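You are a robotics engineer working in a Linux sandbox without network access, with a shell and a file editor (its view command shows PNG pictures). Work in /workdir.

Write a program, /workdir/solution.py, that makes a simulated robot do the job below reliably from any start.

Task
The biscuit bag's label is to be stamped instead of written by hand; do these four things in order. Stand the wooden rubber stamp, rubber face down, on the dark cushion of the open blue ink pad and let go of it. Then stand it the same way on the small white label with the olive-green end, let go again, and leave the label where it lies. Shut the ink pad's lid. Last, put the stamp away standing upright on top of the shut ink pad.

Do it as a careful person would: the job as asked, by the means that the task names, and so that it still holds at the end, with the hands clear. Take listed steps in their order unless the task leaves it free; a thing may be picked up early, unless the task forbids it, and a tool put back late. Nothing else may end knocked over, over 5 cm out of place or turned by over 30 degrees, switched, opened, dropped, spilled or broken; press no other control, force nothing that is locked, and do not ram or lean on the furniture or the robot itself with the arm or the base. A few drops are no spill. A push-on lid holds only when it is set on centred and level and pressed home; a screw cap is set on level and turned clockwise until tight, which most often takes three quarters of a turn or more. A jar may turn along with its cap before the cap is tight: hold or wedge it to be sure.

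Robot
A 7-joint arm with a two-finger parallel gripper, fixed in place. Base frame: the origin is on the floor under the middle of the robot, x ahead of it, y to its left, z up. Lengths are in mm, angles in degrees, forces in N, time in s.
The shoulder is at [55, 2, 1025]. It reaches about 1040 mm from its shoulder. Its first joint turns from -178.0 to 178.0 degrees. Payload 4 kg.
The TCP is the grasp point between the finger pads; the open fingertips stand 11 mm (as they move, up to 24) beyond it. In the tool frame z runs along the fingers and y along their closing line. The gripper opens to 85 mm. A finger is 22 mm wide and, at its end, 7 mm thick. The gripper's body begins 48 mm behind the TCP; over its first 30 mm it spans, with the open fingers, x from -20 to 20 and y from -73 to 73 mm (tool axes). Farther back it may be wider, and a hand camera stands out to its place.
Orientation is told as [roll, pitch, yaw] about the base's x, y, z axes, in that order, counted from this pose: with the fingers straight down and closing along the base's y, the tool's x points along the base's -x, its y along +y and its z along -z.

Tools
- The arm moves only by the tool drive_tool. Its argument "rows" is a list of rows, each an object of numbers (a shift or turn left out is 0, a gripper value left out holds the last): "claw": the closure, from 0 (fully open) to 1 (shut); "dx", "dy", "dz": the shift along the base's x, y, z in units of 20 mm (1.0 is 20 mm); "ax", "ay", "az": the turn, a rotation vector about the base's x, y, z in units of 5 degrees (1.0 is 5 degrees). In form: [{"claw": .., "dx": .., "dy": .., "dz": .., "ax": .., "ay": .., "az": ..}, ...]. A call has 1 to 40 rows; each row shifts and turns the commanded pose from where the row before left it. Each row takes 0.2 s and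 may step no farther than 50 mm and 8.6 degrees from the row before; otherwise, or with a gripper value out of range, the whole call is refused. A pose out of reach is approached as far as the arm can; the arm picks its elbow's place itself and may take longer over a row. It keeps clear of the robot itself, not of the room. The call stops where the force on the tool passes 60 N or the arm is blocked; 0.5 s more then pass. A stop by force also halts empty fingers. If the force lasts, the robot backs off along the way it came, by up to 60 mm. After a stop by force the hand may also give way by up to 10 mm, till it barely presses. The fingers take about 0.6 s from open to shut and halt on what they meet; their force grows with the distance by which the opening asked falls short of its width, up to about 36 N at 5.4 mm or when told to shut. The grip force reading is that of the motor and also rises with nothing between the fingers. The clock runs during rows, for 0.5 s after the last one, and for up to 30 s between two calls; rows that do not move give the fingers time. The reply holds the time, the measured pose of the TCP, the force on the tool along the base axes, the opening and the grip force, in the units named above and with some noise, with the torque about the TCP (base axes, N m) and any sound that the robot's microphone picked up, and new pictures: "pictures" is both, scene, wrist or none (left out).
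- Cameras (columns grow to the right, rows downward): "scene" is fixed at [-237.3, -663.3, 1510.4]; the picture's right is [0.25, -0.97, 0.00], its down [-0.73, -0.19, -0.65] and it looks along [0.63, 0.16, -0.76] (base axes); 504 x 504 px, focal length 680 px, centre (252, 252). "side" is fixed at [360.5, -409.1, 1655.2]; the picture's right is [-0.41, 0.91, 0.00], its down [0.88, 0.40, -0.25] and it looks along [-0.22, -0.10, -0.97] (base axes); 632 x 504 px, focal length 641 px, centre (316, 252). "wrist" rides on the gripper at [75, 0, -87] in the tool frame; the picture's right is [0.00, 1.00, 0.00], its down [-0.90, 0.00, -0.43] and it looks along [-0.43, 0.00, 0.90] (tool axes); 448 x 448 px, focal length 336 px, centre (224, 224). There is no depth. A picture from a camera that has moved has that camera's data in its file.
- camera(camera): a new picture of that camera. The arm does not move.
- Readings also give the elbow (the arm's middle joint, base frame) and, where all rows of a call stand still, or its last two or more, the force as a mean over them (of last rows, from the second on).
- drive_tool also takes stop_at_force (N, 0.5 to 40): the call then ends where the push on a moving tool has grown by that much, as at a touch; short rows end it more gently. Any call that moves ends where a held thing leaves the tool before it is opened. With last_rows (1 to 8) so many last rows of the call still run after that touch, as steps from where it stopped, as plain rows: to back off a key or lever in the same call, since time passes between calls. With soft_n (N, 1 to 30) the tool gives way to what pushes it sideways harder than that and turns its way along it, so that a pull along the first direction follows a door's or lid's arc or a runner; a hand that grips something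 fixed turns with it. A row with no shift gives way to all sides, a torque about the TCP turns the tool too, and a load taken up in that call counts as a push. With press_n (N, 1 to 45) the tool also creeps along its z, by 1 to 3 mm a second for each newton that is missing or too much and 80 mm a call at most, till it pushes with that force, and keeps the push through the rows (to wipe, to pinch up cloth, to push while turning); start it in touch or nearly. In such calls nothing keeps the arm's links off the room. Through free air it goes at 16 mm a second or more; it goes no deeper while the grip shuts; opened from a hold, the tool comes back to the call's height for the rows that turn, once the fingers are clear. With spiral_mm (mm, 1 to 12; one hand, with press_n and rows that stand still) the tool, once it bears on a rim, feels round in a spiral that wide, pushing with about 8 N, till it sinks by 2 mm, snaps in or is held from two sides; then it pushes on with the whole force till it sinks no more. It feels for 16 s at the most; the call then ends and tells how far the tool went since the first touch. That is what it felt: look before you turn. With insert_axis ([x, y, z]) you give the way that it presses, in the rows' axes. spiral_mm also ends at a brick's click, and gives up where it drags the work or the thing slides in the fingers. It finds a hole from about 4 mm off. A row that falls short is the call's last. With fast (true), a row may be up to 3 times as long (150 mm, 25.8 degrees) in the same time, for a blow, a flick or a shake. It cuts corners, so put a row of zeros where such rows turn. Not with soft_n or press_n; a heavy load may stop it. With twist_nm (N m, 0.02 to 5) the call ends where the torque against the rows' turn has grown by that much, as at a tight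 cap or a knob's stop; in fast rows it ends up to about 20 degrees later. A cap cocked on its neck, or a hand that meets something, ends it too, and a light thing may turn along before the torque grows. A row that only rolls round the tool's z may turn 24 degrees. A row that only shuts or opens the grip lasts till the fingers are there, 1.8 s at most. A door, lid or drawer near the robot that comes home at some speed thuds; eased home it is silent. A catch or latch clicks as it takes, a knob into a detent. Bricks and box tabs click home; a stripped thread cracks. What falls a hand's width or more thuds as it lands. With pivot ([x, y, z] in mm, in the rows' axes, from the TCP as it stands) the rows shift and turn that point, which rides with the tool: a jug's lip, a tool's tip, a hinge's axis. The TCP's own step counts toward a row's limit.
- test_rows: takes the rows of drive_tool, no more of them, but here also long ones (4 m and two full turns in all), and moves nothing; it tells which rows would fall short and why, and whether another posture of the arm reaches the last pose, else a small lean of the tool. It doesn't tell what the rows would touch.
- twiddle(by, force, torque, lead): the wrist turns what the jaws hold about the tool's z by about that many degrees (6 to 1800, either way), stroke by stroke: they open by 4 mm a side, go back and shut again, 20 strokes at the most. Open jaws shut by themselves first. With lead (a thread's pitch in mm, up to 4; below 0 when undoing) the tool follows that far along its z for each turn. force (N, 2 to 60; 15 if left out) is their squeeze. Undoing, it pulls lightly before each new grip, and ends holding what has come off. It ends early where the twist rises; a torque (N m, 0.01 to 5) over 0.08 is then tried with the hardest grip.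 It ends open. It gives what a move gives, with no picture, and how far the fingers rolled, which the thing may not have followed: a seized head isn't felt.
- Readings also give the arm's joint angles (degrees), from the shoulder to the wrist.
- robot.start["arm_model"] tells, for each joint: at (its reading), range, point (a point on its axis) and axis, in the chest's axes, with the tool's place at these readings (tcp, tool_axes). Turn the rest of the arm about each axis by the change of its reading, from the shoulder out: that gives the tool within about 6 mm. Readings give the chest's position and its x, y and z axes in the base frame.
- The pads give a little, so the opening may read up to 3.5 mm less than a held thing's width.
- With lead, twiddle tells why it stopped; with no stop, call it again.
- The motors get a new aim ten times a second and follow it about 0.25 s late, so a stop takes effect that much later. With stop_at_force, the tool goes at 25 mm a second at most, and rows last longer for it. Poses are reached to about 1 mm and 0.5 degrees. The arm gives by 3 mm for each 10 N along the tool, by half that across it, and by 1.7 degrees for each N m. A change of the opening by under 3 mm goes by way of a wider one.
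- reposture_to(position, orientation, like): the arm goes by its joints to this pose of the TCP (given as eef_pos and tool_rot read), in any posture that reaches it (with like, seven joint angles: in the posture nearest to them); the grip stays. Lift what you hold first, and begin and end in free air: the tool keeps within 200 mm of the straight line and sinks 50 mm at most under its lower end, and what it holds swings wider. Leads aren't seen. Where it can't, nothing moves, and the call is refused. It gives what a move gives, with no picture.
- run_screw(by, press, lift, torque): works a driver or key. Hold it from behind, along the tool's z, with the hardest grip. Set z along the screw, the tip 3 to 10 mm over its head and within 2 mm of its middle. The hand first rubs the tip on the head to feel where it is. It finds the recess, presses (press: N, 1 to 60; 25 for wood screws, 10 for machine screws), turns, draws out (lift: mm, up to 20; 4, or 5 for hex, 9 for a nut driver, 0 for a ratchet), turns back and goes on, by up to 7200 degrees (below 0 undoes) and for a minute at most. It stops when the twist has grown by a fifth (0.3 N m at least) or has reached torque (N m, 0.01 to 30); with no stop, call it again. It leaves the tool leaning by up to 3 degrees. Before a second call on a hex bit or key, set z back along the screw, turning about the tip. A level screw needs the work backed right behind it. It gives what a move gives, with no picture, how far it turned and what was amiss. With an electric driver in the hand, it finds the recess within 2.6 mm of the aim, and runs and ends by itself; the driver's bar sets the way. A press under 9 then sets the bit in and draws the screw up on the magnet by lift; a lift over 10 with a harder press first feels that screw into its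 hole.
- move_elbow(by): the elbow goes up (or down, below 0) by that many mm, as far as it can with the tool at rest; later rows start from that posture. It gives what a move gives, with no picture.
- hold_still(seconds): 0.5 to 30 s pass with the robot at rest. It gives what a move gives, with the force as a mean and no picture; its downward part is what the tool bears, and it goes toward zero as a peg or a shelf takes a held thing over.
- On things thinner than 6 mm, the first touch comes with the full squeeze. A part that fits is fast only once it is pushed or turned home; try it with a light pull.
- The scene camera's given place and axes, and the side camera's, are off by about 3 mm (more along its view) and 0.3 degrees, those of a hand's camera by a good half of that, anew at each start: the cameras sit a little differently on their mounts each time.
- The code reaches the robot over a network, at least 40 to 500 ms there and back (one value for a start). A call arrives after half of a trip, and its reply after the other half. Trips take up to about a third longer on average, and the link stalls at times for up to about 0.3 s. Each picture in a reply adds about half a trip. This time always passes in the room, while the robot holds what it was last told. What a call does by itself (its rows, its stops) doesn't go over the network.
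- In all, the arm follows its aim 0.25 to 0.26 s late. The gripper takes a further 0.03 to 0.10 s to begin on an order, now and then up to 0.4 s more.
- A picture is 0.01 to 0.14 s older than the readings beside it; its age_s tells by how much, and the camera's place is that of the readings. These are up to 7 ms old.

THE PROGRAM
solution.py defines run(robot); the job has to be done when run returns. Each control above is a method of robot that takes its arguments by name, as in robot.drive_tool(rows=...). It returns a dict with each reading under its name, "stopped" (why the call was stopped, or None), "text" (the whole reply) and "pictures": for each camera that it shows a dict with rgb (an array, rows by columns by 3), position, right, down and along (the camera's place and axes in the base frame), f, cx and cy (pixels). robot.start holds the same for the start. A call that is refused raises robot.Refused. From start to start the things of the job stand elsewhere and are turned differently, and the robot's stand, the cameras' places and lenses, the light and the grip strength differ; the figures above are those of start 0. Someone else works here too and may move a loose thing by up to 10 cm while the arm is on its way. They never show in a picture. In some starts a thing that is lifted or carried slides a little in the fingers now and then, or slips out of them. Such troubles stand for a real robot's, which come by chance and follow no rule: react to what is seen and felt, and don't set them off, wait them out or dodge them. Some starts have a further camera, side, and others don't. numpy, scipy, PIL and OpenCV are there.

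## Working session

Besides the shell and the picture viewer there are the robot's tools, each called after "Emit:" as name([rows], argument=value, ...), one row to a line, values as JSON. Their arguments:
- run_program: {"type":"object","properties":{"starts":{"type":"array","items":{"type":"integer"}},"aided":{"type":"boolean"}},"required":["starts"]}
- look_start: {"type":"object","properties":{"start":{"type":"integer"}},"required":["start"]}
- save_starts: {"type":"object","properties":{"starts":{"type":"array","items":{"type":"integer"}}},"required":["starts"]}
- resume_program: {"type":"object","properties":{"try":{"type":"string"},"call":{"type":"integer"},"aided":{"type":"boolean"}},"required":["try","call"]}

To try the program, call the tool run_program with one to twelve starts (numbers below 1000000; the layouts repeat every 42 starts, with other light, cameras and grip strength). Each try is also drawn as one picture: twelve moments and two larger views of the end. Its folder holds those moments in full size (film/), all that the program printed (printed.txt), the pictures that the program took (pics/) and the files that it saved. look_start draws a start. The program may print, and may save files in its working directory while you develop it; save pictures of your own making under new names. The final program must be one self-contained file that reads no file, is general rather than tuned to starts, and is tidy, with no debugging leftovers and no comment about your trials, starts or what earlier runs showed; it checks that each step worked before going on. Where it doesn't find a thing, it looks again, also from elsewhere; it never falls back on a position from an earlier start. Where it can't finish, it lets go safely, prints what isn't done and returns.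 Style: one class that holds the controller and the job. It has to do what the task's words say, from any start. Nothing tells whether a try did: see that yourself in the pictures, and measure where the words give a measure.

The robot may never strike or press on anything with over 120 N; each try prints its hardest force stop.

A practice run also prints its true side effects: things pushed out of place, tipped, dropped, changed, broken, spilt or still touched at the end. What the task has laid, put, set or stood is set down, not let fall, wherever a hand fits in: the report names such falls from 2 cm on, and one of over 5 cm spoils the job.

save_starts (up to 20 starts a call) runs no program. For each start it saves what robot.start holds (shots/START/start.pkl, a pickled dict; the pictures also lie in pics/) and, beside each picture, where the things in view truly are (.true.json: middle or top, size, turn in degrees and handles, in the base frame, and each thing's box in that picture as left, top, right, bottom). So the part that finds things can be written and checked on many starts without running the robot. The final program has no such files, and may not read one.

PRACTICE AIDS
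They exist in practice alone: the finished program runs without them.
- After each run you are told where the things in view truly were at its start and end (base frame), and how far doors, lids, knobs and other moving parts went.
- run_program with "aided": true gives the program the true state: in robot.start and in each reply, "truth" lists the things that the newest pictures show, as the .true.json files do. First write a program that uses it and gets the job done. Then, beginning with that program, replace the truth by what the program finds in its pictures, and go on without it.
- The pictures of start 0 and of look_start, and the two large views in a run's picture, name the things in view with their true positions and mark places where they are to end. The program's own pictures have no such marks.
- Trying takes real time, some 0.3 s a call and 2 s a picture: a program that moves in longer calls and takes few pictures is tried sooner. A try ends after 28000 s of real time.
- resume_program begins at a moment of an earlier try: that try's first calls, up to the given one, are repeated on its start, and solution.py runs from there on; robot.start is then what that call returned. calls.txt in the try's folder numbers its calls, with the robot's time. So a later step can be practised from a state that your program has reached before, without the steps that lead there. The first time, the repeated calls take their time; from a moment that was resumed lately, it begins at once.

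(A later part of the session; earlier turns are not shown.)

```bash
        return False

    # ------------------------------------------------------------------ the lid

    def lid_arcs(self, attitudes, angles):
        """For each attitude, the poses at which the shut fingers bear on the lid's outside."""
        tip, reach = np.array([0.0, 0.0, 24.0]), 54.0
        fingers = np.vstack([filled(box, 4) for box in self.hand_boxes(0)[:8]]) - tip
        poses = np.repeat(attitudes[:, None], len(angles), 1)
        hooks = np.zeros(poses.shape[:2])
        for i, angle in enumerate(angles):
            lid = self.pad_boxes(self.pad, angle)[2][0]
            local = fingers @ np.swapaxes(lid[:3, :3].T @ attitudes[:, :3, :3], 1, 2)
            over = (np.abs(local[..., 0]) < PAD[0] + 3) & (local[..., 1] > reach - LID_LENGTH - 1)
            hooks[:, i] = -np.where(over, local[..., 2], 0).min(1)
            places = np.c_[np.zeros(len(poses)), np.full(len(poses), -reach),
                           LID_THICKNESS + hooks[:, i]]
            poses[:, i, :3, 3] = moved(lid, places) - attitudes[:, :3, :3] @ tip
        return poses, hooks

    def push_lid(self):
        """One attempt to lead the lid round its hinge with the fingertips and press it home."""
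        def arcs(attitudes):
            angles = np.linspace(self.lid + 12, 0, int(self.lid / 5) + 4)
            poses, hooks = self.lid_arcs(attitudes, angles)
            away = -self.pad_boxes(self.pad, angles[0])[2][0][:3, 1] * 40 if self.lid > 60 else 40 * UP
            return np.concatenate([shift(away) @ poses[:, :1], poses], 1), hooks

        attitudes = self.attitudes[:, [side == 0 for _, side in LEANS]].reshape(-1, 4, 4)
        poses, hooks = arcs(attitudes)
        cost = (self.strain(poses).max(1) + self.effort(poses[:, 0]) + (hooks.max(1) / 14) ** 2
                + self.crowding(poses[:, ::3], self.hand_points(0), 30, ("pad", "table")).max(1)
                + 2 * np.linalg.norm(attitudes[:, :2, 2], axis=1) ** 2)
        if not np.isfinite(cost.min()):
            self.look_round(self.pad[:3, 3])
            return
        before = self.pad
        if not self.travel(poses[cost.argmin(), 0], 0):
            return
        if self.see("pad", shown=0.25) and np.abs(self.pad - before)[:3].max() > 10:
            return
        arc = arcs(attitudes[cost.argmin(), None])[0][0]
        path = [*self.straight(arc[1], 6), *arc[2:],
                *(shift(-depth * UP) @ arc[-1] for depth in np.arange(1.5, 9, 1.5))]
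        stopped = self.drive(path, stop_at_force=8)
        if stopped and np.linalg.norm((self.tool_pose() - arc[-1])[:3, 3]) < 8:
            self.lid = 0.0
        self.drive(self.straight(shift(15 * UP) @ self.command, 8))
        self.back_off(picture=False)

    # ------------------------------------------------------------------ the job

    def look_round(self, point):
        """Look at a place from several sides, to tell free space from clutter's shadows."""
        outward = unit(point - self.shoulder)[:2]
        for slant in (0.4 * outward, 0.4 * outward[::-1] * [1, -1], 0.4 * outward[::-1] * [-1, 1]):
            self.look_at(point, 340, slant)

    def take_stock(self):
        for thing in ("pad", "label", "stamp"):
            self.find(thing)
        self.open_map()
        if self.clearance(moved(self.label, ring(75, 75))).min() < 15:
            self.look_round(self.label[:3, 3])

    def ink_stamp(self):
        if not any(self.transfer("cushion") for _ in range(ATTEMPTS)):
            raise RuntimeError("the stamp would not stand on the cushion")

    def stamp_label(self):
        for _ in range(ATTEMPTS):
            if self.transfer("label"):
                return
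            if not self.stands_on("cushion"):  # it has stood elsewhere and lost ink
                self.ink_stamp()
        raise RuntimeError("the stamp would not stand on the label")

    def shut_lid(self):
        self.find("pad", fresh=True)
        for _ in range(ATTEMPTS):
            self.push_lid()
            self.find("pad", fresh=True)
            if self.lid < 6:
                self.lid = 0.0
                return
        raise RuntimeError("the lid would not shut")

    def put_away(self):
        if not any(self.transfer("lid") for _ in range(ATTEMPTS)):
            raise RuntimeError("the stamp would not stand on the lid")

    def withdraw(self):
        """Lower and let go of what is still held, and take the hand well clear."""
        if self.holding():
            self.drive(self.straight(shift(-(MAP_HEIGHT + 50) * UP) @ self.command, 4),
                       stop_at_force=4)
            self.held = None
            self.grip(OPENING)
            self.back_off(picture=False)
        self.drive(self.straight(self.command @ shift(-STAND_OFF * UP), 15))

    def run(self):
        steps = [(self.take_stock, "find the ink pad, the label and the stamp"),
                 (self.ink_stamp, "stand the stamp on the cushion"),
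                 (self.stamp_label, "stand the stamp on the label"),
                 (self.shut_lid, "shut the lid"),
                 (self.put_away, "stand the stamp on the shut ink pad")]
        try:
            while steps:
                steps[0][0]()
                print(f"Done: {steps.pop(0)[1]}.")
        except (RuntimeError, self.robot.Refused) as trouble:
            print(f"Stopped: {trouble}. Not done: {'; '.join(name for _, name in steps)}.")
        self.withdraw()


def run(robot):
    StampJob(robot).run()
E
cat dev/p1.py dev/p2.py > dev/main.py; rm dev/p1.py dev/p2.py
cat > dev/t1.py <<'E'
import sys,json,pickle,time,types
import numpy as np
exec(open('/workdir/dev/main.py').read())
def truth(s):
    th={}
    for cam in ('scene','side','wrist'):
        for t in json.load(open(f'/workdir/shots/{s}/pics/000_{cam}.true.json'))['things']:
            th[t['name']]=t
            if 'box' in t: th[(t['name'],cam)]=1
    return th
for s in range(int(sys.argv[1]),int(sys.argv[2])):
    d=pickle.load(open(f'/workdir/shots/{s}/start.pkl','rb')); th=truth(s)
    t0=time.time(); j=StampJob(types.SimpleNamespace(start=d))
    def fmt(thing,name,cam,per=360):
        t=th[name]; o=''; fs=j.spot(thing,[cam])
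        for f in fs:
            e=f.pose[:3,3]-[*t['centre'][:2],750]; a=wrap(bearing(f.pose[:3,0])-t['yaw'],per)
            if np.linalg.norm(e)>30 or abs(a)>12: o+=f" {cam}:{thing}[{f.score:.2f} s{f.shown:.1f} {np.linalg.norm(e[:2]):.0f} z{e[2]:.0f} {a:.0f}°]"
        if not fs and (name,cam) in th and cam!='wrist': o+=f' {cam}:{thing} MISS'
        return o
    o=''.join(fmt('pad','ink pad',c) for c in j.views)
    j.table=750.; j.table_measured=True
    o+=''.join(fmt('stamp','rubber stamp',c,180)+fmt('label','sticky label',c) for c in j.views)
    if o: print(s,o,f'{time.time()-t0:.0f}s',flush=True)
E
export OMP_NUM_THREADS=1; (python3 dev/t1.py 0 21 > dev/o1.txt 2>&1 &  python3 dev/t1.py 21 42 > dev/o2.txt 2>&1; wait); cat dev/o1.txt dev/o2.txt
```

```text
0  scene:stamp[0.63 s1.0 882 z14 68°] 6s
1  side:stamp[0.83 s0.9 951 z30 18°] 6s
2  side:label MISS 5s
3  scene:pad[0.71 s1.0 81 z100 -0°] wrist:pad[0.74 s1.0 37 z102 -90°] 4s
4  wrist:pad[0.86 s0.4 38 z-96 -8°] 5s
7  side:pad[0.72 s0.4 43 z55 -96°] 5s
8  scene:stamp[0.74 s0.5 905 z0 -90°] 5s
11  scene:stamp[0.74 s1.0 902 z14 -53°] 5s
12  side:label MISS 3s
15  scene:stamp[0.63 s0.3 960 z0 77°] 5s
16  side:stamp[0.64 s1.0 974 z14 22°] 6s
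18  scene:pad[0.73 s1.0 23 z-11 -88°] scene:stamp[0.61 s1.0 843 z14 -74°] 5s
20  scene:pad MISS 4s
24  scene:pad[0.66 s1.0 100 z98 -1°] scene:stamp[0.63 s0.9 854 z14 23°] 5s
27  scene:pad[0.66 s1.0 108 z93 6°] scene:stamp[0.62 s0.9 862 z30 -14°] 5s
28  scene:pad MISS 5s
29  scene:stamp[0.63 s1.0 841 z14 4°] side:label MISS 6s
30  wrist:pad[0.89 s0.3 64 z34 1°] 4s
31  side:stamp[0.93 s0.1 413 z14 -30°] 7s
32  scene:stamp[0.61 s1.0 877 z14 -26°] 4s
35  side:label MISS 5s
36  wrist:pad[0.92 s0.5 49 z46 -89°] scene:stamp[0.64 s1.0 884 z14 -40°] side:label MISS 7s
38  side:label MISS 4s
39  scene:pad[0.93 s1.0 28 z-26 0°] 4s
```

```bash
cd /workdir; ls; ls dev; wc -l dev/main.py; sed -n 1,420p dev/main.py
```

```text
dev
pics
runs
shots
solution.py
start0
a.png
b.png
base.py
c.png
crops.py
dims.py
hand.py
handm.py
main.py
mont.py
o1.txt
o2.txt
ov.py
sheet.png
sheet.py
stats.py
summ.py
t1.py
t2.py
1217 dev/main.py
"""Ink the rubber stamp, stand it on the label, shut the ink pad and put the stamp away on it.

Things are found by fitting their known shapes to colour outlines in the pictures. The same
pictures carve out the free space over the table, through which the moves are planned.
Poses are 4 x 4 matrices in the base frame; lengths are in mm and angles in degrees.
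"""
import itertools
from types import SimpleNamespace

import cv2
import numpy as np
from scipy import ndimage, sparse
from scipy.optimize import least_squares, minimize
from scipy.sparse.csgraph import dijkstra
from scipy.spatial.transform import Rotation

UP = np.array([0.0, 0.0, 1.0])
DOWNWARD = np.diag([1.0, -1.0, -1.0, 1.0])  # fingers down, hand camera toward +x
READING_ZERO = np.diag([-1.0, 1.0, -1.0])  # tool axes at which tool_rot reads zero

KNOB = np.array([0.0, 0.0, 61.0])  # from the middle of the rubber face
KNOB_RADIUS = 15.7
BLOCK = (30.8, 13.8, 18.0)  # half length, half width, height
PAD = (55.0, 35.0, 8.0)  # half length, half width, height of the tray
CUSHION = (50.0, 30.0, 14.0)
HINGE = np.array([0.0, 36.3, 8.0])
LID_LENGTH, LID_THICKNESS = 71.3, 7.5
LABEL = (23.0, 9.3)  # half length, half width
OLIVE_END = -9.5  # the label is olive up to here along its length

FULL_OPENING, OPENING, GRIPPED = 85.0, 58.0, 31.0
STAND_OFF = 60.0  # the hand comes and goes this far along its fingers
HOVER = 18.0  # the stamp is carried this far above what it leaves and arrives on
CELL, MAP_HEIGHT = 5.0, 150.0
LEANS = [(pitch, side) for pitch in (-30, -15, 0, 12, 24, 33, 41, 48) for side in (-12, 0, 12)]
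HEADING_STEP = 10
HEADINGS = np.arange(0, 360, HEADING_STEP)
ATTEMPTS = 8


def wrap(angle, period=360.0):
    return (angle + period / 2) % period - period / 2


def unit(vector):
    return vector / (np.linalg.norm(vector, axis=-1, keepdims=True) + 1e-9)


def bearing(vector):
    return np.degrees(np.arctan2(vector[..., 1], vector[..., 0]))


def shift(offset):
    pose = np.eye(4)
    pose[:3, 3] = offset
    return pose


def turn(x=0.0, y=0.0, z=0.0):
    """The turn by a rotation vector."""
    pose = np.eye(4)
    pose[:3, :3] = cv2.Rodrigues(np.radians([x, y, z]))[0]
    return pose


def turn_between(start, end):
    return Rotation.from_matrix(end[:3, :3] @ start[:3, :3].T).as_rotvec(degrees=True)


def moved(pose, points):
    """Points carried by one pose or by a stack of poses."""
    if np.ndim(points) == 1:
        return pose[..., :3, :3] @ points + pose[..., :3, 3]
    return points @ np.swapaxes(pose[..., :3, :3], -1, -2) + pose[..., None, :3, 3]


def grid(*axes):
    return np.array(list(itertools.product(*axes)), float)


def filled(corners, spacing):
    """Points on the faces of the box that spans the corners."""
    low, high = corners.min(0), corners.max(0)
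    points = grid(*(np.linspace(a, b, int(np.ceil((b - a) / spacing)) + 1)
                    for a, b in zip(low, high)))
    return points[((points == low) | (points == high)).any(1)]


def ring(radius, height):
    angles = np.radians(np.arange(0, 360, 15))
    return np.c_[radius * np.cos(angles), radius * np.sin(angles), np.full(len(angles), height)]


def disc(radius):
    return cv2.getStructuringElement(cv2.MORPH_ELLIPSE, (2 * int(round(radius)) + 1,) * 2)


def grown(mask, radius):
    return cv2.dilate(mask.astype(np.uint8), disc(radius)) > 0


class StampJob:
    """The controller and the job. A step that cannot be done raises RuntimeError."""

    def __init__(self, robot):
        self.robot = robot
        self.reading = robot.start
        self.command = self.tool_pose()
        model = robot.start["arm_model"]
        joints = np.array(model["point"])
        self.shoulder = joints[1] + robot.start["chest position"]
        self.upper_arm = np.linalg.norm(joints[3] - joints[1])
        self.forearm = np.linalg.norm(joints[5] - joints[3])
        self.hand_length = np.linalg.norm(np.array(model["tcp"]) - joints[5])
        self.views = {}  # the newest view of each camera
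        self.uncarved = []  # views not yet entered in the map
        self.map = None
        self.table = self.command[2, 3] - 220  # a first guess, until the ink pad gives its height
        self.table_measured = False
        self.pad = self.lid = None  # pose of the tray, angle of its lid
        self.label = None
        self.stamp = None  # its pose while it is not held
        self.held = None  # its pose in the tool frame while it is held
        self.take_in(robot.start)
        eye = self.views["wrist"]
        self.eye = shift(eye.origin)  # the hand camera in the tool frame
        self.eye[:3, :3] = eye.axes.T
        self.eye = np.linalg.inv(self.command) @ self.eye
        self.attitudes = np.array([[turn(z=heading) @ turn(x=side, y=-pitch) @ DOWNWARD
                                    for pitch, side in LEANS] for heading in HEADINGS])

    # ------------------------------------------------------------------ shapes

    @staticmethod
    def hand_boxes(opening):
        """Boxes round the fingers, their links, the palm, the cameras and the wrist."""
        half = opening / 2
        tip = np.sqrt(57.0 ** 2 - (half - 4.8) ** 2) - 32.8
        boxes = []
        for side in (-1, 1):
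            boxes += [grid((-11, 11), (side * half, side * (half + 8)), (tip - 38, tip)),
                      grid((-15, 15), (side * half, side * (half + 18)), (tip - 55, tip - 37)),
                      grid((-20, 20), (side * half, side * (half + 33)), (-70, tip - 48)),
                      grid((-20, 20), (side * 6, side * max(half + 33, 58)), (-100, -62))]
        return boxes + [grid((-38, 38), (-42, 42), (-140, -78)),
                        grid((-60, -38), (-20, 20), (-120, -80)),
                        grid((62, 108), (-17, 17), (-122, -80)),
                        grid((38, 90), (-47, 47), (-170, -130)),
                        grid((-45, 45), (-45, 45), (-230, -140))]

    def hand_points(self, opening, spacing=16.0):
        return np.vstack([filled(box, spacing) for box in self.hand_boxes(opening)])

    @staticmethod
    def stamp_points(spacing):
        length, width, height = BLOCK
        return np.vstack([
            filled(grid((-length, length), (-width, width), (0, height)), spacing),
            filled(grid((-8, 8), (-8, 8), (height, 45)), spacing),
            filled(grid((-14, 14), (-14, 14), (45, KNOB[2] + KNOB_RADIUS)), spacing)])

    @staticmethod
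    def stamp_parts(pose, view):
        """The convex parts that make up the stamp's wooden outline in this view."""
        length, width, top = BLOCK
        bottom, edge = 3.5, 1.5
        ends, sides = (edge - length, length - edge), (edge - width, width - edge)
        block = np.vstack([grid((-length, length), sides, (bottom + edge, top - edge)),
                           grid(ends, (-width, width), (bottom + edge, top - edge)),
                           grid(ends, sides, (bottom, top))])
        waist = ring(6.6, 34.5)
        centre = moved(pose, KNOB)
        sight = view.origin - centre
        across = unit(np.cross(sight, view.axes[0]))
        radius = KNOB_RADIUS / np.sqrt(1 - min(KNOB_RADIUS ** 2 / (sight @ sight), 0.5))
        rim = centre + ring(radius, 0)[:, :2] @ [across, np.cross(unit(sight), across)]
        return [moved(pose, block), moved(pose, np.vstack([ring(8.5, top), waist])),
                np.vstack([moved(pose, waist), rim])]

    @staticmethod
    def pad_boxes(pose, lid):
        """The tray, the cushion and the lid, each as a pose and a box."""
        tray, cushion = (grid((-x, x), (-y, y), (0, z)) for x, y, z in (PAD, CUSHION))
        cover = grid((-PAD[0], PAD[0]), (-LID_LENGTH, PAD[1] - HINGE[1]), (0, LID_THICKNESS))
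        return [(pose, tray), (pose, cushion), (pose @ shift(HINGE) @ turn(x=-lid), cover)]

    def pad_parts(self, pose, lid):
        return [moved(place, box) for place, box in self.pad_boxes(pose, lid)]

    # ---------------------------------------------------------------- pictures

    def take_in(self, reply):
        if "eef_pos" in reply:
            self.reading = reply
        for name, picture in (reply.get("pictures") or {}).items():
            self.views[name] = self.make_view(name, picture)
            self.uncarved.append(self.views[name])

    def make_view(self, name, picture):
        """A picture as colour measures that depend little on the light, with its camera."""
        rgb = cv2.GaussianBlur(picture["rgb"].astype(np.float32), (0, 0), 0.7) + 5
        value = rgb.mean(2)
        bright = value >= np.median(value)
        red, blue = (np.log(rgb[..., channel] / rgb[..., 1]) for channel in (0, 2))
        red, blue = red - np.median(red[bright]), blue - np.median(blue[bright])
        view = SimpleNamespace(
            name=name, shape=value.shape, origin=np.array(picture["position"], float),
            axes=np.array([picture["right"], picture["down"], picture["along"]], float),
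            f=picture["f"], centre=np.array([picture["cx"], picture["cy"]]) - 0.5,
            value=value / np.percentile(value, 75), red=red, yellow=red / 2 - blue,
            wood=np.minimum(np.minimum(red - blue, 4 * red), -2.4 * blue - 1.2 * red + 0.2) - 0.3,
            blue=np.minimum(blue - red, 1.5 * blue) - 0.22)
        view.robot = self.robot_mask(view)
        view.cushion = (view.blue > 0) & (-red < 0.27 * blue)
        view.dark = (view.value < 0.3) & (view.blue < 0) & (view.wood < 0)
        return view

    def robot_mask(self, view):
        """Where the robot's own body stands in the view."""
        tool = self.tool_pose()
        parts = [moved(tool, box) for box in self.hand_boxes(max(self.reading["width"], 0.0))]
        if view.name == "wrist":
            return grown(self.silhouette(view, parts[:9]), 5)
        joints = [self.shoulder - 280 * UP, self.shoulder, np.array(self.reading["elbow"]),
                  moved(tool, -self.hand_length * UP), moved(tool, -170 * UP)]
        ball = 68 * unit(grid(*[(-1, 0, 1)] * 3))
        parts += [np.vstack([a + ball, b + ball]) for a, b in zip(joints, joints[1:])]
        return grown(self.silhouette(view, parts), 4)

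    @staticmethod
    def project(view, points):
        local = (points - view.origin) @ view.axes.T
        return view.centre + view.f * local[..., :2] / np.maximum(local[..., 2:], 1.0)

    @staticmethod
    def sight_line(view, pixel):
        """The way through a pixel, scaled to a unit step in depth."""
        return np.append((pixel - view.centre) / view.f, 1.0) @ view.axes

    def on_level(self, view, pixel, height):
        """Where the pixel's line of sight meets a level, if that is near the robot."""
        way = self.sight_line(view, pixel)
        if way[2] > -0.1 or view.origin[2] < height + 20:
            return None
        point = view.origin + way * (height - view.origin[2]) / way[2]
        return point if np.linalg.norm(point - self.shoulder) < 1200 else None

    @staticmethod
    def scale(view, point):
        """Pixels to the mm at a point."""
        return view.f / max((point - view.origin) @ view.axes[2], 20.0)

    def silhouette(self, view, parts):
        mask = np.zeros(view.shape, np.uint8)
        for part in parts:
            corners = np.clip(self.project(view, part), -8000, 8000)
            cv2.fillConvexPoly(mask, cv2.convexHull(np.round(corners).astype(np.int32)), 1)
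        return mask > 0

    def distance_outside(self, view, parts, pixels):
        """How far pixels lie outside the outline of the convex parts."""
        distances = []
        for part in parts:
            corners = self.project(view, part)
            hull = corners[cv2.convexHull(corners.astype(np.float32), returnPoints=False)[:, 0]]
            normals = unit(np.diff(hull, axis=0, append=hull[:1]))[:, ::-1] * [1, -1]
            distances.append((pixels @ normals.T - (normals * hull).sum(1)).max(1))
        return np.min(distances, 0)

    @staticmethod
    def patches(view, measure, least):
        """The patches of a colour as masks, the largest first."""
        mask = (measure > 0) & ~(view.robot & (view.value < 0.12))
        mask = cv2.morphologyEx(mask.astype(np.uint8), cv2.MORPH_OPEN, np.ones((2, 2))) > 0
        labels, count = ndimage.label(grown(mask, 4 if view.name == "wrist" else 1))
        sizes = np.bincount(labels[mask], minlength=count + 1)
        return [(labels == i) & (measure > 0) for i in np.argsort(-sizes)[:6] if sizes[i] >= least]

    @staticmethod
    def trace(view, measure, mask, covered):
        """A patch with the free stretches of its outline, or None if too little shows."""
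        field = np.where(grown(mask, 1), measure, -0.2).astype(np.float32)
        fine = cv2.resize(field, None, fx=3, fy=3, interpolation=cv2.INTER_LINEAR) > 0
        fine = cv2.morphologyEx(fine.astype(np.uint8), cv2.MORPH_CLOSE, disc(4))
        contours, _ = cv2.findContours(fine, cv2.RETR_EXTERNAL, cv2.CHAIN_APPROX_NONE)
        if not contours:
            return None
        pixels = (np.vstack(contours)[:, 0] - 1) / 3
        unsure = grown(covered, 2)
        unsure[:2] = unsure[-2:] = unsure[:, :2] = unsure[:, -2:] = True
        column, row = np.round(pixels).astype(int).T
        pixels = pixels[~unsure[row, column]]
        if len(pixels) < 45:
            return None
        solid = cv2.drawContours(np.zeros_like(fine), contours, -1, 1, cv2.FILLED)[1::3, 1::3] > 0
        return SimpleNamespace(view=view, mask=solid, clear=~covered, cushion=None,
                               pixels=pixels[::max(2, len(pixels) // 250)],
                               middle=np.argwhere(solid).mean(0)[::-1])

    def overlap(self, patch, parts):
        """From 0 to 1, how well a shape and a patch agree where nothing covers them."""
        shape = self.silhouette(patch.view, parts) & patch.clear
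        seen = patch.mask & patch.clear
        agreed = np.count_nonzero(shape & seen)
        if patch.cushion is not None:
            _, cushion, lid = parts
            expected = self.silhouette(patch.view, [cushion[1::2]])
            if (patch.view.origin - lid[0]) @ (lid[1] - lid[0]) > 0:  # the lid's outside shows
                expected &= ~self.silhouette(patch.view, [lid])
            agreed -= 0.4 * np.count_nonzero(expected & ~patch.cushion & seen)
            agreed -= 0.1 * np.count_nonzero(~expected & patch.cushion & seen)
        return agreed / max(np.count_nonzero(shape | seen), 1)

    def shown(self, patch, parts):
        """The share of a shape that lies in the picture with nothing in front of it."""
        points = np.vstack([(part[:, None] + part[None]).reshape(-1, 3)[::7] / 2 for part in parts])
        column, row = np.round(self.project(patch.view, points)).T
        return ndimage.map_coordinates(patch.clear.astype(np.uint8), [row, column], order=0).mean()

    def fit(self, patch, parts_of, guess, spread):
        """Fit a shape's numbers to a patch. Outline that falls inside the shape counts little."""
        guess, spread = np.array(guess, float), np.array(spread, float)

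        def misfit(numbers, give):
            outside = self.distance_outside(patch.view, parts_of(numbers), patch.pixels) / give
            inward = -np.sqrt(np.log1p(outside ** 2))
            outward = np.sqrt(2 * np.sqrt(1 + outside ** 2) - 2)
            return np.r_[give * np.where(outside < 0, inward, outward),
                         3 * (numbers - guess) / spread]

        numbers = guess
        for give in (6.0, 1.0):
            numbers = numbers + least_squares(
                lambda step: misfit(numbers + step - 10, give), np.full(len(guess), 10.0),
                diff_step=1e-3, max_nfev=15, ftol=1e-3).x - 10
        return self.overlap(patch, parts_of(numbers)), numbers

    def best_fit(self, patch, parts_of, guesses, spread, keep):
        """Centre each guess, whose first two numbers are x and y, and fit the likeliest ones."""
        ranked = []
        for guess in guesses:
            guess = np.array(guess, float)
            parts = parts_of(guess)
            shape = self.silhouette(patch.view, parts) & patch.clear
            if shape.any():
                moments = cv2.moments(shape.astype(np.uint8))
                middle = np.array([moments["m10"], moments["m01"]]) / moments["m00"]
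                level = np.vstack(parts)[:, 2].mean()
                ends = [self.on_level(patch.view, p, level) for p in (middle, patch.middle)]
                if all(end is not None for end in ends):
                    guess[:2] += (ends[1] - ends[0])[:2]
                    ranked.append((self.overlap(patch, parts_of(guess)), guess))
        ranked.sort(key=lambda entry: -entry[0])
        fits = [self.fit(patch, parts_of, guess, spread)
                for score, guess in ranked[:keep] if score > 0.35]
        return max(fits, key=lambda entry: entry[0], default=(0.0, None))

    # ---------------------------------------------------------- finding things

    def pad_cover(self, view):
        """What may hide the pad's outline: the robot, the stamp and dark things."""
        cover = view.robot | grown(view.wood > 0, 3)
        stamp = self.stamp if self.held is None else self.tool_pose() @ self.held
        if stamp is not None:
            cover |= grown(self.silhouette(view, self.stamp_parts(stamp, view)), 5)
        solid = cv2.morphologyEx(view.dark.astype(np.uint8), cv2.MORPH_OPEN, disc(4))
        return cover | (solid > 0)

    def spot_pad(self, view):
        """Each ink pad that the view may show. The first ones also measure the table's height."""
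        def parts_of(numbers):
            x, y, z, yaw, lid = numbers
            return self.pad_parts(shift((x, y, z)) @ turn(z=yaw), lid)

        found, cover = [], self.pad_cover(view)
        spread = (200, 200, 0.05 if self.table_measured else 50, 90, 3 if self.lid is None else 20)
        for mask in self.patches(view, view.blue, 120)[:3]:
            patch = self.trace(view, view.blue, mask, cover)
            if patch is None:
                continue
            patch.cushion = view.cushion
            area = np.count_nonzero(patch.mask)
            place = self.on_level(view, patch.middle, self.table + 20)
            if place is None or area < 1500 * self.scale(view, place) ** 2:
                continue
            lids = (115,) if self.lid is None else (0, 50, 85, 115)
            guesses = [(*place[:2], self.table, yaw, lid)
                       for yaw in range(0, 360, 15) for lid in lids]
            score, numbers = self.best_fit(patch, parts_of, guesses, spread, 4)
            if self.pad is not None and np.linalg.norm(self.pad[:2, 3] - place[:2]) < 90:
                known = (*self.pad[:2, 3], self.table, bearing(self.pad[:3, 0]), self.lid)
                again = self.fit(patch, parts_of, known, spread)
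                if again[0] > score - 0.015:
                    score, numbers = again
            if score > 0.65:
                found.append(SimpleNamespace(
                    score=score, shown=self.shown(patch, parts_of(numbers)), lid=numbers[4],
                    pose=shift(numbers[:3]) @ turn(z=numbers[3])))
        return found

    def level_under(self, point):
        """The height of what a thing rests on at this place."""
        if self.pad is not None:
            x, y, _ = np.abs(moved(np.linalg.inv(self.pad), point))
            if x < PAD[0] and y < PAD[1]:
                return self.table + (CUSHION[2] if self.lid > 45 else HINGE[2] + LID_THICKNESS)
        return self.table

    def stamp_patch(self, view, mask):
        solid = cv2.morphologyEx(view.dark.astype(np.uint8), cv2.MORPH_OPEN, disc(6)) > 0
        cover = view.robot if view.name == "wrist" else (view.robot | solid) & ~grown(mask, 2)
        return self.trace(view, view.wood, mask, cover)

    def spot_stamp(self, view):
        """Each stamp that the view may show, standing or fallen over, with a score."""
        rests = [np.eye(4), shift((0, 40, 14.5)) @ turn(x=89), shift((-40, 0, 30)) @ turn(y=104)]
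        found = []
        for mask in self.patches(view, view.wood, 60):
            patch = self.stamp_patch(view, mask)
            place = patch and self.on_level(view, patch.middle, self.table + 30)
```

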